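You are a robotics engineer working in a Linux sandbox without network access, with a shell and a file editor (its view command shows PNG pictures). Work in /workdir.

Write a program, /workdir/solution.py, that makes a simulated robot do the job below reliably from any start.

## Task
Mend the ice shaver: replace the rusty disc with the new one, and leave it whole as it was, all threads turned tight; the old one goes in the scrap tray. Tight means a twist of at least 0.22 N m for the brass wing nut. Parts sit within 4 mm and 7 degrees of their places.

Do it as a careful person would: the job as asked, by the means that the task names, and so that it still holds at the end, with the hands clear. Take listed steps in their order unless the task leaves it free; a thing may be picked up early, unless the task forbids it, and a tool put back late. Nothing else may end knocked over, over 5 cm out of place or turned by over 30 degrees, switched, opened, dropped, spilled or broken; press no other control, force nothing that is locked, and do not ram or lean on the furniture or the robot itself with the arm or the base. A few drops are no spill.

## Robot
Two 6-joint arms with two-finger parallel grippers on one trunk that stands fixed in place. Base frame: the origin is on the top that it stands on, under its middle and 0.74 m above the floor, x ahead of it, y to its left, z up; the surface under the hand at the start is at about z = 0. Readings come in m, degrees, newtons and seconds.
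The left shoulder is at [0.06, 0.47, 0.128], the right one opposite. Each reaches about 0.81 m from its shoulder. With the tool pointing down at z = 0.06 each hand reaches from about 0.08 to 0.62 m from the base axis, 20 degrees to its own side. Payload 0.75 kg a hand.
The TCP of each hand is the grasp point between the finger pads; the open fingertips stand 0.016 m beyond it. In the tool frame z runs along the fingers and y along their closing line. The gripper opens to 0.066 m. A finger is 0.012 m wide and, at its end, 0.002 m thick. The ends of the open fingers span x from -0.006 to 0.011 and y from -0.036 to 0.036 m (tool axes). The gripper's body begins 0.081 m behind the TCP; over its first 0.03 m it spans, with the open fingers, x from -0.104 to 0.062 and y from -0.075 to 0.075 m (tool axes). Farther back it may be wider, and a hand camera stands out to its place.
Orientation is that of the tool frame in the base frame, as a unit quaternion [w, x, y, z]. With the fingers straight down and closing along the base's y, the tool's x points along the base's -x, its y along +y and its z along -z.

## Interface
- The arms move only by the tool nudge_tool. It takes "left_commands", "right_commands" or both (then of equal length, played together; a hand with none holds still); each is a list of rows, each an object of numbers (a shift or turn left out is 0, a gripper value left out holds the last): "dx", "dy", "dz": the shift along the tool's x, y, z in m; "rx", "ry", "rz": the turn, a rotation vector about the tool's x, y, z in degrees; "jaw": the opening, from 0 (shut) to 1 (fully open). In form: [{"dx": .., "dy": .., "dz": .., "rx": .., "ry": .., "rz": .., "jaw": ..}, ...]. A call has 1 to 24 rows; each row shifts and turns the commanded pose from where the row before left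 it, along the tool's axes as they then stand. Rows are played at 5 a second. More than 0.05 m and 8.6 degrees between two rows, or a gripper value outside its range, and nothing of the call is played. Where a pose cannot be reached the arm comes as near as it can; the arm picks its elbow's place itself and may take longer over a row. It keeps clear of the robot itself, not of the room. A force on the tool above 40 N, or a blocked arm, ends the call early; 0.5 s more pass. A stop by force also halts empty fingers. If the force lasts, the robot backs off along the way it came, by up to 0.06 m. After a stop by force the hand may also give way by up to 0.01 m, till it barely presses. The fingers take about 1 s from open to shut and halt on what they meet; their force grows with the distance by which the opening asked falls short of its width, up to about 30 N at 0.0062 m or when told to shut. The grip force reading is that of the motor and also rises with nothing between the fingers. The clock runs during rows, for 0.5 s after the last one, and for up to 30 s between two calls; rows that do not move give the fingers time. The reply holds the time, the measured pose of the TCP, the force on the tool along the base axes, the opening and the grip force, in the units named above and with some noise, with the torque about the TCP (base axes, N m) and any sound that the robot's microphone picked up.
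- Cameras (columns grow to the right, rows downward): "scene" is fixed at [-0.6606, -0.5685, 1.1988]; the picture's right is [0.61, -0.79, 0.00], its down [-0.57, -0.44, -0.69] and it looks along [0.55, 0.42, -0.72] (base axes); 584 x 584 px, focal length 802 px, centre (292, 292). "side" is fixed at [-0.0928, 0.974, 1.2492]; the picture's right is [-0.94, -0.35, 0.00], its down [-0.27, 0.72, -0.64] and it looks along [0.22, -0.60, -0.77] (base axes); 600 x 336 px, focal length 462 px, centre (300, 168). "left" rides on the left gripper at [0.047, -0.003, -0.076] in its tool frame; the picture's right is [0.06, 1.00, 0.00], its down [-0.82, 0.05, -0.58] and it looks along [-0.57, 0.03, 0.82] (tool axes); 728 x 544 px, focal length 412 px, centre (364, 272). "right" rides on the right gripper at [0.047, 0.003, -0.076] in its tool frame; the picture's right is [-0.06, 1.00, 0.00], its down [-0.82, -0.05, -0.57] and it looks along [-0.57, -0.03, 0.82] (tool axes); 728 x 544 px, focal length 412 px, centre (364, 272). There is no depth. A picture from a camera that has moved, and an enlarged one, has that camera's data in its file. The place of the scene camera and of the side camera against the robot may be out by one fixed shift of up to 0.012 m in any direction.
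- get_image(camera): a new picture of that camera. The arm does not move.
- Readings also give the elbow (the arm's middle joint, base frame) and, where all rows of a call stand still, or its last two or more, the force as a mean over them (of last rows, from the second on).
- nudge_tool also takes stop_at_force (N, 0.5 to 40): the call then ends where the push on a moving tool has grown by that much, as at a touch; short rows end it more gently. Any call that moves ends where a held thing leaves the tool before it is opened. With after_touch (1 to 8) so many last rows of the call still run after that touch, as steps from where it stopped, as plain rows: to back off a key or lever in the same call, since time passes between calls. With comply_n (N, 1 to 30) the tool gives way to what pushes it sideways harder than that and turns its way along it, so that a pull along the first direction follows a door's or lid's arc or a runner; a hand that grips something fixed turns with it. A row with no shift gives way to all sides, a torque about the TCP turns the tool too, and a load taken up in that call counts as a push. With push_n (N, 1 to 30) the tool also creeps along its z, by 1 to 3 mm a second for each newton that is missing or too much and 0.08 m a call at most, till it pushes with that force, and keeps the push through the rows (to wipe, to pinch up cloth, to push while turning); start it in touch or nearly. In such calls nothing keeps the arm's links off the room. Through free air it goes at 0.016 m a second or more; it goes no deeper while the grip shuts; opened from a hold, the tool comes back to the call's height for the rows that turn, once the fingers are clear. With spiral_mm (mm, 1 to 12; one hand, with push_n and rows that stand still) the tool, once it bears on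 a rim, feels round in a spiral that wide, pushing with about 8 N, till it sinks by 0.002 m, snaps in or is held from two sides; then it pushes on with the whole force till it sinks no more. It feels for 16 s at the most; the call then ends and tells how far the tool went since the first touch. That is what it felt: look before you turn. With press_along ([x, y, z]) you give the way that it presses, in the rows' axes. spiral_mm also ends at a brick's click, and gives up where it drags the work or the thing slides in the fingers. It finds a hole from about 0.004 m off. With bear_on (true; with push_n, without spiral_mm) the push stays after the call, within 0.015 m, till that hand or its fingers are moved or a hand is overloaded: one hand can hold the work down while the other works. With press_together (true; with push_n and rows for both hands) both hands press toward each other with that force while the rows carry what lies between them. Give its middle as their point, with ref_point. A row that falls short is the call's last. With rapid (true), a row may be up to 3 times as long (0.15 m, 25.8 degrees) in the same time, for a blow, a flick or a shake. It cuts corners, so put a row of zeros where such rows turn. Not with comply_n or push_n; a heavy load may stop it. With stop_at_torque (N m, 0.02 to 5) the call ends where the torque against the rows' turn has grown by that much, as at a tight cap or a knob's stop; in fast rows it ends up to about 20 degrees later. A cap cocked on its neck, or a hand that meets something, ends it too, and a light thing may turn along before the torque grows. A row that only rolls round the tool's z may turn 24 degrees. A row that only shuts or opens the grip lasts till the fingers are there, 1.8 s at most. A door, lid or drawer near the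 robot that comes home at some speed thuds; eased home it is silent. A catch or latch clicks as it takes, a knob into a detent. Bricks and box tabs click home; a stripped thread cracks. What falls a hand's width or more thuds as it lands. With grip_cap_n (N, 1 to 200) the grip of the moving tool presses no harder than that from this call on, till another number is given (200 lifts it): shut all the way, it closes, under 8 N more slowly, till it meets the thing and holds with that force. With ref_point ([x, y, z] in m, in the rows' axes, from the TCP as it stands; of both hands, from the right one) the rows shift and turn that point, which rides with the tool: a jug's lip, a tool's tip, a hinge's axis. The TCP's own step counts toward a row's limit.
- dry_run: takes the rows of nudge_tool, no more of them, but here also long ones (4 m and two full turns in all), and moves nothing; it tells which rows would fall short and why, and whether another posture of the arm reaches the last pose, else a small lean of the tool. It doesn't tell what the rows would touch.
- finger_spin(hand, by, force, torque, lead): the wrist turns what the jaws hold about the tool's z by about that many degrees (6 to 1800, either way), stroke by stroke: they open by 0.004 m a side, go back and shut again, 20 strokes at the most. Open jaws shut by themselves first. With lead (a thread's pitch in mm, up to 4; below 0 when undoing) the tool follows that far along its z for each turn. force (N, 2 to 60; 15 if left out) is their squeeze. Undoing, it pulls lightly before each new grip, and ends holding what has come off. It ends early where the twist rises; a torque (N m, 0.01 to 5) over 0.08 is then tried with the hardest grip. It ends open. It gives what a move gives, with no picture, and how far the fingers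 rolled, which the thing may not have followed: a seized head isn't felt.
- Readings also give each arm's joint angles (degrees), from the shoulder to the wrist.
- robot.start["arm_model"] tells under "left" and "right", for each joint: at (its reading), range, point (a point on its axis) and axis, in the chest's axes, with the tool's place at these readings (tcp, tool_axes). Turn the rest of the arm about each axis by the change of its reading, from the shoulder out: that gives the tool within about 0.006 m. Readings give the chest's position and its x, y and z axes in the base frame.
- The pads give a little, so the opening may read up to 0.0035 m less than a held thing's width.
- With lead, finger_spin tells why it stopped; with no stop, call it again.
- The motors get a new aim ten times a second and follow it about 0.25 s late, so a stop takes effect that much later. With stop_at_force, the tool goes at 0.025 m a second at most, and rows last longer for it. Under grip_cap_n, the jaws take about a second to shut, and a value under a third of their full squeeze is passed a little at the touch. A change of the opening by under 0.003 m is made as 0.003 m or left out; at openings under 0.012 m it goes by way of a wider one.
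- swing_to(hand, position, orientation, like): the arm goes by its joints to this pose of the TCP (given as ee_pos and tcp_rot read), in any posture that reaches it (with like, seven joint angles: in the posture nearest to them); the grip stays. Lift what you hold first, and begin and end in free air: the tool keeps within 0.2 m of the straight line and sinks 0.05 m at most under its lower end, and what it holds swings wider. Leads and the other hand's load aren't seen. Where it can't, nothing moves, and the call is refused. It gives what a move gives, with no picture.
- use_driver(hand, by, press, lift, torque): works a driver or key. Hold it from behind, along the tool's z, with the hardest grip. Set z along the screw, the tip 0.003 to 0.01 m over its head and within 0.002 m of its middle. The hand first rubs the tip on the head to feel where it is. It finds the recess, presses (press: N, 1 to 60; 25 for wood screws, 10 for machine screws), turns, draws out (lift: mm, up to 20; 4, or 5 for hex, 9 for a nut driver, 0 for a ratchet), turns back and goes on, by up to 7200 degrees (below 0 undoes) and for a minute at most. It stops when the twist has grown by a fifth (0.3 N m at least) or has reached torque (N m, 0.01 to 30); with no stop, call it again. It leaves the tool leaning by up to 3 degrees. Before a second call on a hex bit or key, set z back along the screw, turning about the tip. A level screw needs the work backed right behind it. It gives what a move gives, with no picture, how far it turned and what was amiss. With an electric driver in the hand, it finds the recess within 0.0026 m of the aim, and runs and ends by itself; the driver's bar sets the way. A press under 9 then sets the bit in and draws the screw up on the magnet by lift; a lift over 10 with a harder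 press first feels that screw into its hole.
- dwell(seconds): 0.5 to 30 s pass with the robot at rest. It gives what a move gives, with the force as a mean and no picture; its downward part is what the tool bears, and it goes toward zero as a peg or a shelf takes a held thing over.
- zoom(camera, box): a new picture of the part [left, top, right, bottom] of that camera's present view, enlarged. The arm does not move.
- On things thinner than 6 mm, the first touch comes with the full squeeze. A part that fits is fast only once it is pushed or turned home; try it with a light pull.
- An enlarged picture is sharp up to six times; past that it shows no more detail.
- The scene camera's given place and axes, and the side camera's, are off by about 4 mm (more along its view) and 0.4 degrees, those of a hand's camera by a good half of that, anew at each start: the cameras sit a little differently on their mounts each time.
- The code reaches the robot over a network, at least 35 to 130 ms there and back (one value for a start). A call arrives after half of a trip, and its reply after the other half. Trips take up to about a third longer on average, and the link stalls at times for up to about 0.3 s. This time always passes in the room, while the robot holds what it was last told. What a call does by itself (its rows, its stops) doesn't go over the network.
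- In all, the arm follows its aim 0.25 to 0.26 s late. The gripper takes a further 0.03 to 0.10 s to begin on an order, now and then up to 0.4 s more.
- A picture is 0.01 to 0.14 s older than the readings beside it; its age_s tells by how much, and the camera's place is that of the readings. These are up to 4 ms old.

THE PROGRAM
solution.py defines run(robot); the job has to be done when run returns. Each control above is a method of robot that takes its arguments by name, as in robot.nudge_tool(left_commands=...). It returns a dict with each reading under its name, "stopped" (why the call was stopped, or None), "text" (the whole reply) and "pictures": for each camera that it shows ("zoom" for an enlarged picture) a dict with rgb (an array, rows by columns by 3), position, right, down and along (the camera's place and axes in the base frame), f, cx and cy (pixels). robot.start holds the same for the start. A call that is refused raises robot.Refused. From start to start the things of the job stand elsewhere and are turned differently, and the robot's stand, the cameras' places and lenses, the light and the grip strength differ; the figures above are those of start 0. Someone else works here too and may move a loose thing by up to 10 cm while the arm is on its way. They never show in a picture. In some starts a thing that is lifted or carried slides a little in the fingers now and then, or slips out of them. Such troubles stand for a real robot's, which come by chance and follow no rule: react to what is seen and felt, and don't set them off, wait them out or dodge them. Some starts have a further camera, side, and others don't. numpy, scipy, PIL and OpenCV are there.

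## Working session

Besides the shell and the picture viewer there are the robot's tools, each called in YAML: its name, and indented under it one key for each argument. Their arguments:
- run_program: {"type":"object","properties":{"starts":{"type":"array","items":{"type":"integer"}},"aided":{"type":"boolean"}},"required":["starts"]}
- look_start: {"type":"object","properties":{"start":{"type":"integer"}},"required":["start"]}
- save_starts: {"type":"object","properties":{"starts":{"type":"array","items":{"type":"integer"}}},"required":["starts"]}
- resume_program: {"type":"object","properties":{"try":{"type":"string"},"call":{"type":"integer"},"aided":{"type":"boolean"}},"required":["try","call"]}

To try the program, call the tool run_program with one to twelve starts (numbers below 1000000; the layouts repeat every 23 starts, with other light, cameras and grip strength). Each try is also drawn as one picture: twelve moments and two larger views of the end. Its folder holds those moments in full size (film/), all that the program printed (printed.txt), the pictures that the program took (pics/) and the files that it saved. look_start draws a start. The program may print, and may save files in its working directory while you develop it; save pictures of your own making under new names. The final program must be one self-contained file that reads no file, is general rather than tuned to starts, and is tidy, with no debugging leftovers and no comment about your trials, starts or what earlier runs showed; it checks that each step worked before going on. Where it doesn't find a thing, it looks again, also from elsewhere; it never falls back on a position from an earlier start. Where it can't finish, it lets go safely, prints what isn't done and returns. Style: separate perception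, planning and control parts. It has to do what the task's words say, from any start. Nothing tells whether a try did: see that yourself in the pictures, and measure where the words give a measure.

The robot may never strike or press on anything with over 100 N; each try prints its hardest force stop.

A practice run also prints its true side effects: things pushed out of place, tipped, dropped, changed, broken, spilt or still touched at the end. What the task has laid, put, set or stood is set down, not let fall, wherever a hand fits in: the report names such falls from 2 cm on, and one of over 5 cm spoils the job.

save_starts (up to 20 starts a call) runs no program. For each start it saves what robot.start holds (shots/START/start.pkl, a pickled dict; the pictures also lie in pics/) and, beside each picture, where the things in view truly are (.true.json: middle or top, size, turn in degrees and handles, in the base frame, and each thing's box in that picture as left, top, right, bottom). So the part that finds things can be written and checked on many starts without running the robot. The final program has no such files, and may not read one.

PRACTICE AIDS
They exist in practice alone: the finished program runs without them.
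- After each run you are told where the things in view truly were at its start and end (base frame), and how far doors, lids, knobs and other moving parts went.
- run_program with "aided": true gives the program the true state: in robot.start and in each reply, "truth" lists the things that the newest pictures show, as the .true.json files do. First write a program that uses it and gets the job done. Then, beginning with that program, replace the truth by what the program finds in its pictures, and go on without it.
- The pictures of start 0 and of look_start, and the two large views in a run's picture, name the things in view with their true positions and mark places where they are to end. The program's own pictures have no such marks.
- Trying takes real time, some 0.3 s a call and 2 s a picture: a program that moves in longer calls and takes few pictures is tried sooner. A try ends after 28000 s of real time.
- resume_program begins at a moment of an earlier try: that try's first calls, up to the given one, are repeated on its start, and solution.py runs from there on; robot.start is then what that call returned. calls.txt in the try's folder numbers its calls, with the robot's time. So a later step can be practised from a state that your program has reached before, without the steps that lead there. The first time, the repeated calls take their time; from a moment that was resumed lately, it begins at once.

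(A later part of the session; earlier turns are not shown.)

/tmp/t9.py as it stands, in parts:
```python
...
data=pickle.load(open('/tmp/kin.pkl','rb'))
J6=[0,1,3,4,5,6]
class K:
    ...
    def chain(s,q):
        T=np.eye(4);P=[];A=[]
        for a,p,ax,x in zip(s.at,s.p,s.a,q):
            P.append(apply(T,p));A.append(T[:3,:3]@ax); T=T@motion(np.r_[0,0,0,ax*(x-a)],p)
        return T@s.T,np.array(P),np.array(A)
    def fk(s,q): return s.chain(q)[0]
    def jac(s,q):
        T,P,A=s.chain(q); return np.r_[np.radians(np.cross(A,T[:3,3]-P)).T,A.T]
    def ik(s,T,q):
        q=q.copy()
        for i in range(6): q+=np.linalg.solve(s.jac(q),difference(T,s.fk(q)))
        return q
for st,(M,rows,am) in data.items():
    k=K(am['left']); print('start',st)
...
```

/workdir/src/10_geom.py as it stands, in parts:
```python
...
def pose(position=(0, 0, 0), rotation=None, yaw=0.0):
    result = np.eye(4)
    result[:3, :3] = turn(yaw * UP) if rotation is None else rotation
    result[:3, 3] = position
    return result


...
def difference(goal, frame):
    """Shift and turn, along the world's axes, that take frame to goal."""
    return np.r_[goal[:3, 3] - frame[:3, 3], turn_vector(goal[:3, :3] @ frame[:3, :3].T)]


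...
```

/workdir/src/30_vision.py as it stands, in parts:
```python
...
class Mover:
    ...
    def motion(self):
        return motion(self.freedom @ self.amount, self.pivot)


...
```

```bash
cd /workdir; python3 - <<'E'
s=open('/tmp/t9.py').read()
open('/workdir/dev/kin.py','w').write(s[:s.index('for st,(M,rows')])
E
cat > /tmp/t10.py <<'E'
exec(open('/workdir/dev/kin.py').read())
for st,(M,rows,am) in data.items():
    k=K(am['left']); print('start',st)
    Q=[]
    W=np.array([1/.1e-3]*3+[1/.04]*3)
    for r in rows:
        q=np.array(r['state']['left_joint angles'])[J6]; J=k.jac(q)*W[:,None]
        Q.append(q+np.linalg.solve(J.T@J+np.eye(6)/.045**2,J.T@(W*difference(r['read'],k.fk(q)))))
    QC=[k.ik(pose(*r['cmd']),q) for r,q in zip(rows,Q)]
    E=np.array(QC)-np.array(Q); E-=E.mean(0)
    def lever(q):
        T,P,A=k.chain(q); 
        pts=[(P[1]+P[2])/2,(P[2]+P[4])/2,(P[4]+T[:3,3])/2]; m=[.8,.8,.9]; first=[1,3,5]
        return np.array([sum(mm*9.81*np.cross(p-P[j],-UP)@A[j] for p,mm,f in zip(pts,m,first) if j<=f) for j in range(6)])
    G=np.array([lever(q) for q in Q])
    for name,use in(('offs',[]),('+mount',['m']),('+sag',['m','g']),('+sag+base',['m','g','w']),('+back',['m','g','w','b'])):
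        def res(x,raw=False):
            o=x[:6]; m=x[6:12]*('m' in use); g=x[12:18]*('g' in use); w=x[18:24]*('w' in use); b=x[24:30]*('b' in use)
            R=np.array([difference(r['true'],motion(w*[1e-3,1e-3,1e-3,1,1,1],np.array([.13,.1,0]))@k.fk(q+o+g*gg+b*np.tanh(e/.1))@motion(m*[1e-3,1e-3,1e-3,1,1,1],np.zeros(3))) for r,q,gg,e in zip(rows,Q,G,E)])*[1e3,1e3,1e3,1,1,1]
            if raw: return R
            return np.r_[(R/[.2,.2,.2,.06,.06,.08]).ravel(),x[:6]/3,x[6:12]/[.7,.7,.7,.3,.3,.3],x[12:18]/.5,x[18:24]/[1,1,1,.3,.3,.3],x[24:]/.3]
        x=least_squares(res,np.zeros(30)).x
        print(' ',name,res(x,True).std(0).round(3)); 
        if 'w' in use or 'g' in use: print('      ',x.reshape(5,6).round(2).tolist())
E
python3 /tmp/t10.py
```

```text
start 3
  offs [0.373 0.329 0.605 0.081 0.043 0.048]
  +mount [0.278 0.34  0.438 0.065 0.044 0.052]
  +sag [0.263 0.344 0.294 0.072 0.054 0.048]
       [[1.45, 1.06, -0.93, -4.89, -0.01, -0.81], [-0.34, 0.13, -2.29, 0.05, 0.0, 0.01], [-0.0, -0.04, 0.21, -0.84, 0.72, 0.0], [0.0, 0.0, 0.0, 0.0, 0.0, 0.0], [0.0, 0.0, 0.0, 0.0, 0.0, 0.0]]
  +sag+base [0.152 0.144 0.223 0.057 0.043 0.048]
       [[1.48, 0.29, -0.24, -4.87, 0.23, -0.66], [0.44, 0.0, 0.2, 0.07, -0.08, 0.01], [0.0, -0.03, 0.08, -0.13, 0.56, -0.0], [0.58, -2.07, -0.58, 0.34, 0.02, -0.13], [0.0, 0.0, 0.0, 0.0, 0.0, 0.0]]
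  +back [0.15  0.14  0.223 0.056 0.043 0.048]
       [[1.47, 0.29, -0.06, -4.87, 0.21, -0.66], [0.44, 0.0, 0.15, 0.07, -0.08, 0.01], [-0.0, -0.03, 0.04, -0.15, 0.57, -0.0], [0.58, -2.03, -0.56, 0.35, 0.01, -0.13], [0.0, 0.01, 0.0, 0.0, 0.0, 0.0]]
start 4
  offs [0.438 0.345 0.298 0.063 0.055 0.048]
  +mount [0.201 0.198 0.248 0.067 0.04  0.051]
  +sag [0.199 0.191 0.254 0.063 0.039 0.052]
       [[0.13, 0.07, -0.71, 0.3, 0.04, 0.62], [0.61, -0.43, 1.31, -0.02, -0.06, -0.01], [0.0, -0.01, 0.11, 0.2, -0.01, 0.0], [0.0, 0.0, 0.0, 0.0, 0.0, 0.0], [0.0, 0.0, 0.0, 0.0, 0.0, 0.0]]
  +sag+base [0.151 0.149 0.226 0.055 0.041 0.05 ]
       [[0.04, 0.39, -0.97, 0.34, -0.12, 0.4], [0.3, -0.12, 0.26, -0.01, -0.03, -0.0], [0.0, -0.02, 0.17, -0.12, 0.1, -0.0], [-0.45, 1.07, 0.3, -0.09, -0.06, 0.14], [0.0, 0.0, 0.0, 0.0, 0.0, 0.0]]
  +back [0.148 0.145 0.226 0.055 0.041 0.05 ]
       [[0.05, 0.39, -0.91, 0.33, -0.14, 0.4], [0.31, -0.11, 0.24, -0.01, -0.03, -0.0], [0.0, -0.02, 0.16, -0.15, 0.09, -0.0], [-0.46, 1.12, 0.33, -0.08, -0.05, 0.14], [-0.01, 0.0, 0.0, -0.0, 0.0, -0.01]]
start 10
  offs [0.543 0.186 0.484 0.074 0.07  0.053]
  +mount [0.249 0.212 0.438 0.079 0.047 0.057]
  +sag [0.244 0.216 0.443 0.074 0.045 0.057]
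       [[-0.39, 0.44, 0.28, 0.99, 1.19, -0.81], [0.67, 0.2, 1.51, 0.02, -0.07, 0.01], [-0.0, -0.01, -0.19, 0.13, 0.47, -0.0], [0.0, 0.0, 0.0, 0.0, 0.0, 0.0], [0.0, 0.0, 0.0, 0.0, 0.0, 0.0]]
  +sag+base [0.145 0.153 0.201 0.061 0.035 0.049]
       [[-0.81, 0.8, -0.42, 1.35, 0.94, -0.78], [0.31, 0.02, 0.33, 0.1, -0.05, 0.01], [-0.0, -0.03, 0.01, -0.14, 0.46, -0.0], [0.35, 1.67, 0.3, 0.02, -0.41, -0.38], [0.0, 0.0, 0.0, 0.0, 0.0, 0.0]]
  +back [0.135 0.144 0.202 0.06  0.035 0.048]
       [[-0.83, 0.81, -0.25, 1.36, 0.91, -0.79], [0.27, 0.03, 0.23, 0.1, -0.05, 0.01], [-0.0, -0.04, -0.03, -0.12, 0.48, -0.0], [0.34, 1.74, 0.35, 0.03, -0.42, -0.38], [0.01, 0.01, 0.01, 0.01, 0.01, 0.01]]
```

```bash
cd /workdir && ls -R src dev tools | head -50 && cat src/00_head.py src/10_geom.py
```

```text
dev:
__pycache__
base.py
bundle.py
kin.py
lib.py
model0.py

dev/__pycache__:
base.cpython-313.pyc

src:
00_head.py
10_geom.py
20_shapes.py
30_vision.py

tools:
mont.py
"""Replace the rusty disc of a hand-cranked ice shaver.

The left hand takes the shaver apart, lays the parts out on the table, fits the
new disc and builds everything up again; the right hand bins the old disc.
The arms' readings are too coarse for these fits, so each grip and each fit is
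guided by the hand's camera: drawings of the parts are matched to its pictures.

Sections: geometry, drawings, perception, planning, control, the job.
Lengths are in metres, angles in degrees, and a pose is a 4 x 4 matrix.
"""
import copy
from collections import namedtuple

import cv2
import numpy as np
from scipy.spatial import ConvexHull
from scipy.spatial.transform import Rotation

MM = 0.001
UP = np.array([0.0, 0.0, 1.0])


class Failure(Exception):
    """A step did not work."""


# =============================================================================
# Geometry
# =============================================================================

def turn(vector):
    """Rotation matrix of a rotation vector."""
    return cv2.Rodrigues(np.radians(np.asarray(vector, float)))[0]


def turn_vector(matrix):
    return Rotation.from_matrix(matrix).as_rotvec(degrees=True)


def pose(position=(0, 0, 0), rotation=None, yaw=0.0):
    result = np.eye(4)
    result[:3, :3] = turn(yaw * UP) if rotation is None else rotation
    result[:3, 3] = position
    return result


def inverse(frame):
    return pose(-frame[:3, :3].T @ frame[:3, 3], frame[:3, :3].T)


def apply(frame, points):
    return np.asarray(points) @ frame[:3, :3].T + frame[:3, 3]


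def shifted(frame, offset):
    return pose(offset) @ frame


def raised(frame, height):
    return shifted(frame, height * UP)


def motion(twist, pivot):
    """The rigid motion that turns by twist[3:] about pivot and shifts by twist[:3]."""
    rotation = turn(twist[3:])
    return pose(pivot + twist[:3] - rotation @ pivot, rotation)


def difference(goal, frame):
    """Shift and turn, along the world's axes, that take frame to goal."""
    return np.r_[goal[:3, 3] - frame[:3, 3], turn_vector(goal[:3, :3] @ frame[:3, :3].T)]


def yaw_of(frame):
    return float(np.degrees(np.arctan2(frame[1, 0] - frame[0, 1], frame[0, 0] + frame[1, 1])))


def tilt_of(frame):
    return float(np.degrees(np.arccos(np.clip(frame[2, 2], -1, 1))))


def wrap(angle, period=360.0):
    return (angle + period / 2) % period - period / 2


def norm(vector):
    return float(np.linalg.norm(vector))


def unit(vectors):
    return vectors / np.maximum(np.linalg.norm(vectors, axis=-1, keepdims=True), 1e-12)


def sample_segments(starts, ends, spacing):
    """Points and directions at about even spacing along straight segments."""
    spans = ends - starts
    counts = np.maximum(1, np.round(np.linalg.norm(spans, axis=1) / spacing)).astype(int)
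    index = np.repeat(np.arange(len(counts)), counts)
    rank = np.arange(counts.sum()) - np.repeat(np.cumsum(counts) - counts, counts)
    share = (rank + 0.5) / counts[index]
    return starts[index] + share[:, None] * spans[index], unit(spans)[index]


class Hull:
    """A convex solid, given by its corners."""

    def __init__(self, corners, material, trust=1.0):
        self.corners = np.asarray(corners, float)
        self.material, self.trust = material, trust
        hull = ConvexHull(self.corners)
        self.planes = hull.equations[np.unique(hull.equations.round(5), axis=0, return_index=True)[1]]
        pairs = set()
        for facet, neighbours in enumerate(hull.neighbors):
            for corner, other in enumerate(neighbours):
                if hull.equations[facet, :3] @ hull.equations[other, :3] < 0.99:
                    pairs.add(tuple(sorted(np.delete(hull.simplices[facet], corner))))
        self.pairs = np.array(sorted(pairs))
        self.centre = (self.corners.min(0) + self.corners.max(0)) / 2
        self.radius = np.linalg.norm(self.corners - self.centre, axis=1).max()

    def edges(self, eye, spacing):
        return sample_segments(self.corners[self.pairs[:, 0]], self.corners[self.pairs[:, 1]], spacing)

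    def hit(self, eye, rays):
        """Distance to the solid along each ray (inf for a miss) and the normal there."""
        slope = rays @ self.planes[:, :3].T + 1e-15
        reach = -(self.planes[:, :3] @ eye + self.planes[:, 3]) / slope
        entries = np.where(slope < 0, reach, -np.inf)
        entry, leave = entries.max(1), np.where(slope > 0, reach, np.inf).min(1)
        return np.where((entry < leave) & (entry > 0), entry, np.inf), self.planes[entries.argmax(1), :3]


class Tube:
    """An upright cylinder, optionally bored, and optionally slotted along x."""

    def __init__(self, outer, low, high, material, inner=0.0, at=(0, 0), slot=0.0, trust=1.0):
        self.outer, self.inner, self.low, self.high, self.slot = outer, inner, low, high, slot
        self.material, self.trust = material, trust
        self.at = np.array([at[0], at[1], 0.0])
        self.centre = self.at + UP * (low + high) / 2
        self.radius = np.hypot(outer, (high - low) / 2)
        ring = np.radians(np.arange(0, 360, 22.5))
        self.corners = self.at + np.array([[outer * np.cos(a), outer * np.sin(a), z]
                                           for a in ring for z in (low, high)])

    def edges(self, eye, spacing):
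        points, tangents, starts, ends = [], [], [], []
        for radius in (self.outer, self.inner)[:1 + (self.inner > 0)]:
            count = max(12, int(2 * np.pi * radius / spacing))
            angle = (np.arange(count) + 0.5) * 2 * np.pi / count
            angle = angle[np.abs(radius * np.sin(angle)) >= self.slot / 2]
            for z in (self.low, self.high):
                points.append(np.c_[radius * np.cos(angle), radius * np.sin(angle), np.full(len(angle), z)])
                tangents.append(np.c_[-np.sin(angle), np.cos(angle), 0 * angle])
        x, y, _ = eye - self.at
        if np.hypot(x, y) > self.outer * 1.02:
            for side in (-1, 1):
                angle = np.arctan2(y, x) + side * np.arccos(self.outer / np.hypot(x, y))
                rim = (self.outer + 2e-5) * np.array([np.cos(angle), np.sin(angle), 0])
                if abs(rim[1]) >= self.slot / 2:
                    starts.append(rim + self.low * UP)
                    ends.append(rim + self.high * UP)
        if self.slot:
            near, far = (np.sqrt(r ** 2 - self.slot ** 2 / 4) for r in (self.inner, self.outer))
            for sx in (-1, 1):
                for sy in (-1, 1):
                    face = [[sx * r, sy * self.slot / 2, z] for r, z in
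                            ((near, self.low), (far, self.low), (far, self.high), (near, self.high))]
                    starts += face
                    ends += face[1:] + face[:1]
        if starts:
            straight = sample_segments(np.array(starts), np.array(ends), spacing)
            points.append(straight[0])
            tangents.append(straight[1])
        return np.vstack(points) + self.at, np.vstack(tangents)

    def hit(self, eye, rays):
        eye = eye - self.at
        flat = (rays[:, :2] ** 2).sum(1) + 1e-15
        middle = -(rays[:, :2] @ eye[:2]) / flat
        miss = eye[:2] @ eye[:2] - middle ** 2 * flat
        with np.errstate(invalid="ignore"):
            options = [(np.where(rays[:, 2] < 0, self.high, self.low) - eye[2]) / (rays[:, 2] + 1e-15),
                       middle - np.sqrt((self.outer ** 2 - miss) / flat),
                       middle + np.sqrt((self.inner ** 2 - miss) / flat)]
            if self.slot:
                options.append((np.sign(rays[:, 1]) * self.slot / 2 - eye[1]) / (rays[:, 1] + 1e-15))
            reach = np.array(options)
            spots = eye + reach[..., None] * rays
            radius = np.hypot(spots[..., 0], spots[..., 1])
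            solid = ((reach > 0) & (radius < self.outer + 1e-7) & (radius > self.inner - 1e-7)
                     & (spots[..., 2] > self.low - 1e-7) & (spots[..., 2] < self.high + 1e-7)
                     & (np.abs(spots[..., 1]) > self.slot / 2 - 1e-7))
        reach = np.where(solid, reach, np.inf)
        face, each = reach.argmin(0), np.arange(len(rays))
        outward = unit(np.nan_to_num(spots[face, each]) * [1, 1, 0])
        normals = np.array([-np.sign(rays) * UP, outward, -outward, -np.sign(rays) * [0, 1, 0]])
        return reach[face, each], normals[face, each]
```

```bash
cd /workdir && cat src/20_shapes.py src/30_vision.py
```

```text
# =============================================================================
# Drawings of the shaver's parts and of the fingers
# =============================================================================

WOOD, RED, DARK, WHITE, STEEL, BRASS, RUST, BROWN, HOLE, GREEN, FINGER = range(11)
COLOURS = np.array([(195, 155, 95), (145, 28, 28), (45, 43, 42), (190, 185, 170), (150, 148, 142),
                    (190, 150, 35), (120, 80, 55), (85, 40, 20), (0, 0, 0), (50, 125, 80), (18, 17, 15)], float)


def expected_contrast():
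    """Direction of the colour change between two materials; zero where gloss makes it unsure."""
    table = unit(COLOURS[None] - COLOURS[:, None])
    unsure = [(STEEL, WHITE), (BRASS, WOOD), (STEEL, BRASS), (DARK, FINGER), (DARK, BROWN), (RED, BROWN)]
    for one, other in unsure + [(HOLE, material) for material in range(len(COLOURS))]:
        table[one, other] = table[other, one] = 0
    for grey in (STEEL, WHITE):
        table[WOOD, grey] = unit(np.array([-0.6, -0.1, 0.8]))
        table[grey, WOOD] = -table[WOOD, grey]
    return table


def expected_clarity():
    """How far an edge between two materials can be relied on."""
    table = 1 - 0.6 * np.eye(len(COLOURS))
    table[FINGER, FINGER] = 0
    table[FINGER, DARK] = table[DARK, FINGER] = 0.3
    return table


CONTRAST, CLARITY = expected_contrast(), expected_clarity()


def box(xs, ys, zs, material, trust=1.0):
    return Hull([(x, y, z) for x in xs for y in ys for z in zs], material, trust)


def block(xs, ys, zs, material, trust=1.0):
    """A box, in millimetres."""
    return box(*(np.array(span) * MM for span in (xs, ys, zs)), material, trust)


def lathe(outer, low, high, material, inner=0.0, at=(0, 0), slot=0.0, trust=1.0):
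    """A tube, in millimetres."""
    return Tube(outer * MM, low * MM, high * MM, material, inner * MM, np.array(at) * MM, slot * MM, trust)


SIDES = (-1, 1)
POST = 78


def draw_frame():
    solids = [block((46.1, 64.3), (-65, 65), (0, 5.8), RED), lathe(65.9, 70, 81.7, RED, inner=42),
              lathe(60.1, 81.7, 93.8, RED, inner=51.9, slot=17.6)]
    for s in SIDES:
        solids += [block((-64.5, 64.5), (s * 65, s * 97.7), (0, 6), RED),
                   block((-13.6, 13.6), (s * 64, s * 90.2), (6, 81), RED),
                   lathe(8.8, 81, 150, RED, at=(0, s * POST)), lathe(3.1, 150, 169, STEEL, at=(0, s * POST))]
        solids += [lathe(4.5, 6, 6.5, STEEL, at=(t * 47.5, s * 81.5)) for t in SIDES]
    return solids


def draw_disc(material):
    solids = [lathe(50, 0, 4, material), lathe(8, 4, 18, material)]
    solids += [block((s * 49, s * 60), (-6, 6), (0, 4), material) for s in SIDES]
    cut = block((12, 40), (-1, 1), (3, 4.1), DARK).corners
    return solids + [Hull(cut @ turn(angle * UP).T, DARK) for angle in range(30, 360, 60)]


def draw_drum():
    return [lathe(50.1, 0, 52, WHITE, inner=46.5)] + [
        lathe(50.2, z - 0.95, z + 0.95, DARK, inner=49) for z in (14.8, 36.9)]


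def draw_spindle():
    return [lathe(44.6, 8, 12.6, STEEL), lathe(6, 12.6, 93, STEEL),
            block((-3.5, 3.5), (-3.5, 3.5), (93, 109), STEEL)]


def draw_bar():
    return [block((-13.85, 13.85), (-92, 92), (0, 11.9), RED), lathe(12.9, 11.9, 26.1, BRASS, inner=7.4)] + [
        lathe(4, 11.8, 12, HOLE, at=(0, s * POST)) for s in SIDES]


def draw_nut():
    wing = [(6, 1.9), (16.85, 7.75), (19.8, 15.35), (16.9, 22.4), (11.05, 21.6), (6, 9)]
    return [lathe(8.1, 0, 10.7, BRASS, inner=4.8)] + [
        Hull(np.array([(t * 1.7, s * y, z) for y, z in wing for t in SIDES]) * MM, BRASS) for s in SIDES]


def draw_wheel():
    solids = [lathe(49.9, 2, 11.4, DARK, inner=40.3), lathe(7.8, 11.4, 38.5, BROWN, at=(0, -41.9), trust=0.3)]
    for s in SIDES:
        solids += [block((s * 4.45, s * 13.5), (-13.5, 13.5), (0, 17.6), DARK),
                   block((-4.45, 4.45), (s * 4.45, s * 13.5), (0, 17.6), DARK),
                   block((s * 13.5, s * 41), (-4.5, 4.5), (4, 9.2), DARK),
                   block((-4.5, 4.5), (s * 13.5, s * 41), (4, 9.2), DARK)]
    return solids


def draw_finger(side):
    """One finger in the tool's axes, with the jaws shut."""
    blade = [(x, y, z) for x, z in ((8.4, 16.1), (-1.7, 16.0)) for y in (0, 1.5)]
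    blade += [(x, y, z) for x, z in ((20.5, -45.2), (-23.6, -45.8)) for y in (6.07, 29)]
    root = [(x, y, z) for y in (5.5, 24) for x, z in ((25, -45), (30, -49), (32, -57), (30, -72), (-17, -72), (-17, -45))]
    return [Hull(np.array(corners) * [1, side, 1] * MM, FINGER, trust) for corners, trust in ((blade, 1), (root, 0))]


FRAME = draw_frame()
FINGERS = {side: draw_finger(side) for side in SIDES}


# =============================================================================
# Perception
# =============================================================================

class Picture:
    """One picture with its pinhole camera."""

    def __init__(self, data, camera=None):
        self.rgb = data["rgb"].astype(np.float32)
        self.focal = float(data["f"])
        self.centre = np.array([data["cx"], data["cy"]]) - 0.5
        self.size = np.array(self.rgb.shape[1::-1])
        axes = Rotation.from_matrix(np.c_[data["right"], data["down"], data["along"]]).as_matrix()
        self.camera = pose(data["position"], axes) if camera is None else camera
        self._blurred = {}

    @property
    def eye(self):
        return self.camera[:3, 3]

    def seen_from(self, camera):
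        """The same picture with its camera at another pose."""
        other = copy.copy(self)
        other.camera = camera
        return other

    def project(self, points):
        local = (points - self.eye) @ self.camera[:3, :3]
        return self.centre + self.focal * local[..., :2] / np.maximum(local[..., 2:], 1e-4)

    def rays(self, pixels):
        local = np.c_[(pixels - self.centre) / self.focal, np.ones(len(pixels))]
        return unit(local @ self.camera[:3, :3].T)

    def shows(self, pixels, margin=3):
        return ((pixels > margin) & (pixels < self.size - 1 - margin)).all(-1)

    def colours(self, pixels, blur):
        """Colours at a two-dimensional array of pixel positions."""
        if blur not in self._blurred:
            self._blurred[blur] = cv2.GaussianBlur(self.rgb, (0, 0), blur)
        return cv2.remap(self._blurred[blur], pixels.astype(np.float32), None,
                         cv2.INTER_LINEAR, borderMode=cv2.BORDER_REPLICATE)


Body = namedtuple("Body", "solids pose")
Hits = namedtuple("Hits", "distance normal material")
Edges = namedtuple("Edges", "point normal contrast weight owner")
Support = namedtuple("Support", "share count")


def cast(bodies, eye, rays):
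    """What each ray meets first."""
    distance = np.where(rays[:, 2] < -1e-3, -eye[2] / np.minimum(rays[:, 2], -1e-3), 5.0)
    normal = np.tile(UP, (len(rays), 1))
    material = np.full(len(rays), WOOD)
    for body in bodies:
        origin = apply(inverse(body.pose), eye)
        local = rays @ body.pose[:3, :3]
        offsets = np.array([solid.centre for solid in body.solids]) - origin
        reach = (offsets ** 2).sum(1) - np.array([solid.radius for solid in body.solids]) ** 2
        close = offsets @ local.T > np.where(reach > 0, np.sqrt(np.abs(reach)), -np.inf)[:, None]
        for solid, mask in zip(body.solids, close):
            index = np.flatnonzero(mask)
            if len(index):
                found, facing = solid.hit(origin, local[index])
                nearer = found < distance[index]
                index = index[nearer]
                distance[index], material[index] = found[nearer], solid.material
                normal[index] = facing[nearer] @ body.pose[:3, :3].T
    return Hits(distance, normal, material)


def outline(picture, bodies, spacing):
    """Points along all edges of the bodies, with their directions, weights and owners."""
    rows = []
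    for owner, body in enumerate(bodies):
        eye = apply(inverse(body.pose), picture.eye)
        for solid in body.solids:
            if solid.trust > 0:
                point, tangent = solid.edges(eye, spacing * norm(solid.centre - eye) / picture.focal)
                rows.append((apply(body.pose, point), tangent @ body.pose[:3, :3].T,
                             np.full(len(point), solid.trust), np.full(len(point), owner)))
    return [np.concatenate(column) for column in zip(*rows)]


def visible_edges(picture, bodies, others, spacing=5.0):
    """The edges of the bodies that the picture should show, and their index in the outline."""
    points, tangents, weights, owners = outline(picture, bodies, spacing)
    pixels = picture.project(points)
    along = (picture.project(points + 1e-4 * tangents) - pixels) / 1e-4
    depth = np.linalg.norm(points - picture.eye, axis=1)
    weights = weights * np.minimum(1, np.linalg.norm(along, axis=1) * depth / picture.focal)
    scene = list(bodies) + list(others)
    index = np.flatnonzero(picture.shows(pixels))
    index = index[cast(scene, picture.eye, picture.rays(pixels[index])).distance > depth[index] - 0.3 * MM]
    normals = unit(along[index] @ [[0, 1], [-1, 0]])
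    before, after = (cast(scene, picture.eye, picture.rays(pixels[index] + side * normals))
                     for side in (-1.5, 1.5))
    crease = (before.normal * after.normal).sum(1) < 0.7
    step = np.abs(before.distance - after.distance) > 5 * MM + 12 * depth[index] / picture.focal
    differs = before.material != after.material
    covered = np.minimum(before.distance, after.distance) < depth[index] - 12 * MM
    keep = (crease | step | differs) & ~covered
    weights = weights[index] * CLARITY[before.material, after.material]
    keep &= weights > 0
    edges = (points[index], normals, CONTRAST[before.material, after.material], weights, owners[index])
    return Edges(*(column[keep] for column in edges)), index[keep]


def edge_response(picture, pixels, edges, offsets, blur):
    """How much the picture looks like each edge, at offsets across it (0 to 1)."""
    step = offsets[1] - offsets[0]
    across = np.r_[offsets[0] - step, offsets, offsets[-1] + step]
    line = pixels[:, None] + across[:, None] * edges.normal[:, None]
    sideways = 1.5 * edges.normal[:, None] @ [[0, 1], [-1, 0]]
    colours = sum(picture.colours(line + k * sideways, blur) for k in (-1, 0, 1)) / 3
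    slope = (colours[:, 2:] - colours[:, :-2]) / (2 * step) * np.hypot(blur, 0.8)
    slope = slope / (colours.mean((1, 2))[:, None, None] + 40)
    size = np.linalg.norm(slope, axis=2)
    agreement = np.einsum("nsc,nc->ns", slope, edges.contrast) / (size + 1e-9)
    signed = np.abs(edges.contrast).sum(1, keepdims=True) > 0
    size = size * np.where(signed, np.clip(0.45 + 0.9 * agreement, 0.05, 1), 1)
    return size / (size + 0.07)


def edge_candidates(picture, edges, reach, count=4):
    """The likeliest offsets of each edge in the picture, and their strengths."""
    step = max(0.5, reach / 16)
    offsets = np.arange(-reach - step, reach + 1.5 * step, step)
    response = edge_response(picture, picture.project(edges.point), edges, offsets, max(0.6, step))
    left, middle, right = response[:, :-2], response[:, 1:-1], response[:, 2:]
    peaks = np.where((middle > left) & (middle >= right) & (middle > 0.16), middle, 0)
    exact = offsets[1:-1] + step * 0.5 * (left - right) / np.minimum(left - 2 * middle + right, -1e-6)
    best = np.argsort(-peaks, axis=1)[:, :count]
    strength = np.take_along_axis(peaks, best, 1)
    return np.where(strength > 0, np.take_along_axis(exact, best, 1), 0), strength


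def edge_jacobian(picture, edges, pivot):
    """Pixels that each edge moves across itself per unit of a twist about pivot."""
    local = (edges.point - picture.eye) @ picture.camera[:3, :3]
    gradient = np.c_[edges.normal, -(edges.normal * local[:, :2]).sum(1) / local[:, 2]]
    gradient = (gradient * picture.focal / local[:, 2:]) @ picture.camera[:3, :3].T
    return np.c_[gradient, np.radians(np.cross(edges.point - pivot, gradient))]


def weigh_candidates(misses, strength, width):
    """Soft choice among the candidates of each edge; weak or distant ones count for little."""
    likelihood = strength ** 2 * np.exp(-0.5 * (misses / width) ** 2)
    return likelihood / (likelihood.sum(1, keepdims=True) + 0.04)


class Mover:
    """Bodies and cameras that a fit may move as one.

    freedom is a 6 x n matrix; each column is a twist about pivot of one standard deviation.
    """

    def __init__(self, pivot, freedom, bodies=(), pictures=()):
        self.pivot, self.freedom = np.array(pivot, float), np.asarray(freedom, float)
        self.bodies, self.pictures = list(bodies), list(pictures)
        self.amount = np.zeros(self.freedom.shape[1])
        self.spread = self.freedom @ self.freedom.T

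    @property
    def motion(self):
        return motion(self.freedom @ self.amount, self.pivot)


def loose(shift, angle):
    """Freedom to shift and turn every way; each is one value or one for each axis."""
    return np.diag(np.r_[np.broadcast_to(shift, 3), np.broadcast_to(angle, 3)])


def moved(frame, movers):
    for mover in reversed(movers):
        frame = mover.motion @ frame
    return frame


def fit(pictures, scene, names, movers, reach=6.0):
    """Move the movers until the named bodies of the scene match the pictures.

    reach is how many pixels the first guess may be off.  Returns for each name the
    share of its edges that was found and how many were expected.
    """
    stages = [max(reach / 2 ** k, 2.5) for k in range(max(0, int(np.ceil(np.log2(reach / 2.5)))) + 1)]
    bounds = np.cumsum([len(mover.amount) for mover in movers])[:-1]
    for stage in stages + [2.5]:
        bodies = {name: Body(body.solids, moved(body.pose, [m for m in movers if name in m.bodies]))
                  for name, body in scene.items()}
        rows = []
        for picture in pictures:
            view = picture.seen_from(moved(picture.camera, [m for m in movers if picture in m.pictures]))
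            edges, _ = visible_edges(view, [bodies[name] for name in names],
                                     [body for name, body in bodies.items() if name not in names])
            if len(edges.point):
                blocks = []
                for mover in movers:
                    sign = np.array([(name in mover.bodies) - (picture in mover.pictures) for name in names])
                    jacobian = edge_jacobian(view, edges, apply(mover.motion, mover.pivot))
                    blocks.append(sign[edges.owner, None] * (jacobian @ mover.freedom))
                rows.append((np.hstack(blocks), *edge_candidates(view, edges, stage), edges.weight, edges.owner))
        if not rows:
            return {name: Support(0.0, 0.0) for name in names}
        jacobian, offsets, strength, weight, owner = map(np.concatenate, zip(*rows))
        amount = np.concatenate([mover.amount for mover in movers])
        change = np.zeros_like(amount)
        for width in np.geomspace(stage / 2, max(stage / 5, 0.6), 10):
            misses = offsets - (jacobian @ change)[:, None]
            shares = weigh_candidates(misses, strength, width) * weight[:, None] / (width + 1.5) ** 2
            information = jacobian.T @ (jacobian * shares.sum(1)[:, None]) + np.eye(len(amount))
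            change = np.linalg.solve(information, jacobian.T @ (shares * offsets).sum(1) - amount)
        covariance = np.linalg.inv(information)
        for mover, index in zip(movers, np.split(np.arange(len(amount)), bounds)):
            mover.amount = (amount + change)[index]
            mover.spread = mover.freedom @ covariance[np.ix_(index, index)] @ mover.freedom.T
    found = weight * (np.where(np.abs(misses) < 1.2, strength, 0).max(1) > 0.25)
    expected = [weight[owner == k].sum() for k in range(len(names))]
    return {name: Support(found[owner == k].sum() / (expected[k] + 1e-9), expected[k])
            for k, name in enumerate(names)}


def overall(supports):
    """The supports of several bodies taken together."""
    count = sum(support.count for support in supports)
    return Support(sum(support.share * support.count for support in supports) / (count + 1e-9), count)


def redness(rgb):
    red, green, blue = np.moveaxis(rgb, -1, 0)
    return np.clip(((red - green - np.abs(green - blue)) / (red + green + 20) - 0.12) / 0.16, 0, 1)


def aim_at_red(picture, bodies, others, reach):
    """Turn of the camera that lays the drawn red paint over the red in the picture."""
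    cell = 6
    margin = int(reach / cell) + 1
    columns, rows = picture.size // cell
    seen = cv2.resize(redness(picture.rgb[:rows * cell, :columns * cell]), (columns, rows),
                      interpolation=cv2.INTER_AREA)
    grid = np.stack(np.meshgrid(np.arange(-margin, columns + margin), np.arange(-margin, rows + margin)), -1)
    rays = picture.rays((grid.reshape(-1, 2) + 0.5) * cell - 0.5)
    drawn = (cast(bodies, picture.eye, rays).material == RED).reshape(grid.shape[:2]).astype(np.float32)
    free = (cast(others, picture.eye, rays).material == WOOD).reshape(grid.shape[:2])
    seen = (seen - 0.4) * free[margin:-margin, margin:-margin]
    scores = cv2.matchTemplate(cv2.GaussianBlur(drawn, (0, 0), 1), seen.astype(np.float32), cv2.TM_CCORR)
    shift = (margin - np.array(np.unravel_index(scores.argmax(), scores.shape))[::-1]) * cell
    middle = grid[drawn > 0].mean(0) * cell if drawn.any() else picture.centre
    drawn_ray, seen_ray = picture.rays(np.array([middle, middle + shift]))
    return motion(np.r_[0, 0, 0, np.degrees(np.cross(seen_ray, drawn_ray))], picture.eye)
```

```bash
cd /workdir && cat dev/lib.py dev/base.py dev/kin.py tools/mont.py; cat solution.py
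```

```text
import glob,pickle,json,os,time
for _f in sorted(glob.glob('/workdir/src/*.py')): exec(compile(open(_f).read(),_f,'exec'))
from PIL import Image
def overlay(pic,groups,others=(),scale=2,spacing=3,crop=None):
    im=cv2.resize(pic.rgb.astype(np.uint8),None,fx=scale,fy=scale,interpolation=cv2.INTER_CUBIC)
    cols=[(0,255,255),(0,255,0),(255,0,255),(60,120,255),(255,255,255),(255,255,0),(255,128,0)]
    for k,b in enumerate(groups):
        if not any(s.trust>0 for s in b.solids): continue
        e,_=visible_edges(pic,[b],[g for g in groups if g is not b]+list(others),spacing)
        for p in (pic.project(e.point)+0.5)*scale-0.5:
            cv2.circle(im,(int(round(p[0]*16)),int(round(p[1]*16))),12,cols[k%len(cols)],-1,cv2.LINE_AA,4)
    return im
def sheet(ims,cols,out='/tmp/a.png',maxw=1900):
    h=max(i.shape[0] for i in ims);w=max(i.shape[1] for i in ims)
    W=np.zeros((h*((len(ims)+cols-1)//cols),w*cols,3),np.uint8)
    for k,i in enumerate(ims): W[(k//cols)*h:(k//cols)*h+i.shape[0],(k%cols)*w:(k%cols)*w+i.shape[1]]=i
    if W.shape[1]>maxw: W=cv2.resize(W,None,fx=maxw/W.shape[1],fy=maxw/W.shape[1],interpolation=cv2.INTER_AREA)
    Image.fromarray(W).save(out)
np.set_printoptions(precision=4,suppress=True,linewidth=170)
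import numpy as np, pickle, time
from scipy.spatial.transform import Rotation as Rot
def Rq(q): return Rot.from_quat([q[1],q[2],q[3],q[0]]).as_matrix()
def qR(R):
    q=Rot.from_matrix(R).as_quat(); return [float(q[3]),float(q[0]),float(q[1]),float(q[2])]
def Rz(a): return Rot.from_euler('z',a,degrees=True).as_matrix()
def Ry(a): return Rot.from_euler('y',a,degrees=True).as_matrix()
def Rx(a): return Rot.from_euler('x',a,degrees=True).as_matrix()
def down(yaw,lean=0): return Rz(yaw)@Ry(-lean)@np.diag([-1.,1,-1])
def rv(R): return Rot.from_matrix(R).as_rotvec(degrees=True)
def Rv(v): return Rot.from_rotvec(v,degrees=True).as_matrix()
def proj(pic,P):
    d=np.atleast_2d(P)-pic['position']; z=d@pic['along']
    return np.c_[pic['cx']+pic['f']*(d@pic['right'])/z, pic['cy']+pic['f']*(d@pic['down'])/z]
class Dev:
    def __init__(s,robot):
        s.robot=robot; s.r=robot.start; s.shots=[]; s.log=[]
        s.cmd={h:s.pose(h) for h in('left','right')}
        s.cams={c:p for c,p in robot.start['pictures'].items()}
    def pose(s,h): return np.array(s.r[h+'_ee_pos']),Rq(s.r[h+'_tcp_rot'])
    def upd(s,r):
        s.r={**s.r,**r}; return r
    def rows(s,h,p,R,step=0.03,ang=6):
        p0,R0=s.cmd[h]; p=np.array(p,float); w=rv(R0.T@R)
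        n=int(max(1,np.ceil(np.linalg.norm(p-p0)/step),np.ceil(np.linalg.norm(w)/ang)))
        out=[];Rc=R0
        for i in range(n):
            d=Rc.T@(p-p0)/n; out.append(dict(dx=d[0],dy=d[1],dz=d[2],rx=w[0]/n,ry=w[1]/n,rz=w[2]/n)); Rc=Rc@Rv(w/n)
        s.cmd[h]=(p,R)
        return [{k:float(v) for k,v in o.items()} for o in out]
    def go(s,h,p,R,step=0.03,ang=6,**k):
        rows=s.rows(h,p,R,step,ang)+[{}]
        for i in range(0,len(rows),24):
            r=s.upd(s.robot.nudge_tool(**{h+'_commands':rows[i:i+24]},**k))
            if r['stopped']: print('STOP',r['stopped']); break
        return r
    def shot(s,cam,tag,box=None):
        r=s.robot.zoom(camera=cam,box=[float(b) for b in box]) if box is not None else s.robot.get_image(camera=cam)
        p=r['pictures']['zoom' if box is not None else cam]
        if box is None: s.cams[cam]=p
        s.shots.append(dict(tag=tag,cam=cam,pic=p,truth=r.get('truth'),state={k:v for k,v in s.r.items() if k not in('pictures','text','truth')}))
        return p
    def zoom_at(s,cam,tag,c,rad):
        p=s.cams[cam]; uv=proj(p,c)[0]; h,w=p['rgb'].shape[:2]
        r=p['f']*rad/((np.array(c)-p['position'])@p['along'])
        b=[max(0,uv[0]-r*w/h),max(0,uv[1]-r),min(w,uv[0]+r*w/h),min(h,uv[1]+r)]
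        if b[2]-b[0]<10 or b[3]-b[1]<10: return None
        return s.shot(cam,tag,b)
    def save(s): pickle.dump(s.shots,open('shots.pkl','wb'))
exec(open('/workdir/dev/lib.py').read())
from scipy.optimize import least_squares
data=pickle.load(open('/tmp/kin.pkl','rb'))
J6=[0,1,3,4,5,6]
class K:
    def __init__(s,am):
        s.at=np.array(am['at'])[J6]; s.p=np.array(am['point'])[J6]+[0,0,.128]; s.a=unit(np.array(am['axis'])[J6])
        s.T=pose(np.array(am['tcp'])+[0,0,0.128],Rotation.from_matrix(np.array(am['tool_axes']).T).as_matrix())
    def chain(s,q):
        T=np.eye(4);P=[];A=[]
        for a,p,ax,x in zip(s.at,s.p,s.a,q):
            P.append(apply(T,p));A.append(T[:3,:3]@ax); T=T@motion(np.r_[0,0,0,ax*(x-a)],p)
        return T@s.T,np.array(P),np.array(A)
    def fk(s,q): return s.chain(q)[0]
    def jac(s,q):
        T,P,A=s.chain(q); return np.r_[np.radians(np.cross(A,T[:3,3]-P)).T,A.T]
    def ik(s,T,q):
        q=q.copy()
        for i in range(6): q+=np.linalg.solve(s.jac(q),difference(T,s.fk(q)))
        return q
import sys
from PIL import Image, ImageDraw
out=sys.argv[1]; cols=int(sys.argv[2]); fs=sys.argv[3:]
ims=[Image.open(f).convert('RGB') for f in fs]
w=max(i.width for i in ims);h=max(i.height for i in ims)
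rows=(len(ims)+cols-1)//cols
W=Image.new('RGB',(w*cols,h*rows))
for k,im in enumerate(ims):
    ImageDraw.Draw(im).text((4,4),fs[k].split('/')[-1],fill=(255,255,0))
    W.paste(im,((k%cols)*w,(k//cols)*h))
if W.width>1900: W=W.resize((1900,int(W.height*1900/W.width)),Image.LANCZOS)
W.save(out)
import sys; sys.path.insert(0,'/workdir/dev')
from base import *
def run(robot):
    D=Dev(robot)
    T={t['name']:t for t in robot.start['truth']}
    C=np.array(T['cross bar']['centre'])*[1,1,0]
    rng=np.random.default_rng(1)
    D.go('left',[0.2,0.25,0.35],down(-60))
    D.go('left',[0.26,0.02,0.27],down(-80))
    D.go('left',[0.3,0.0,0.12],down(-80))
    for jaw in (1,.75,.5,.3,.15,0,1):
        D.upd(robot.nudge_tool(left_commands=[{'jaw':jaw},{},{}])); print(jaw,D.r['left_grip_width'],D.r['left_gripper_force'])
        D.shot('left',f'jaw{jaw}'); D.shot('left',f'jawz{jaw}',[182,110,546,382])
    D.go('left',[0.26,0.02,0.28],down(-80))
    D.go('left',C+[0.1,0.05,0.3],down(-80))
    for i in range(40):
        yaw=rng.uniform(-200,20) if i%2 else rng.uniform(-110,-70); d=rng.uniform(0.03,0.15); z=rng.uniform(0.27,0.32)
        p=C+[-d*np.cos(np.radians(yaw)),-d*np.sin(np.radians(yaw)),z]+rng.uniform(-.02,.02,3)*[1,1,0]
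        p[0]=max(p[0],0.05)
        mid=Rot.from_matrix(D.cmd['left'][1]@np.diag([-1,1,-1.])).as_euler('zyx',degrees=True)[0]
        if mid>90: mid-=360
        if abs(mid-yaw)>150: D.go('left',p,down((mid+yaw)/2))
        r=D.go('left',p,down(yaw,rng.uniform(0,5)))
        D.upd(robot.nudge_tool(left_commands=[{}]*3))
        D.shot('left',f'K{i}'); D.shots[-1]['cmd']=D.cmd['left']
    pickle.dump(robot.start['arm_model'],open('arm.pkl','wb'))
    D.save()
```

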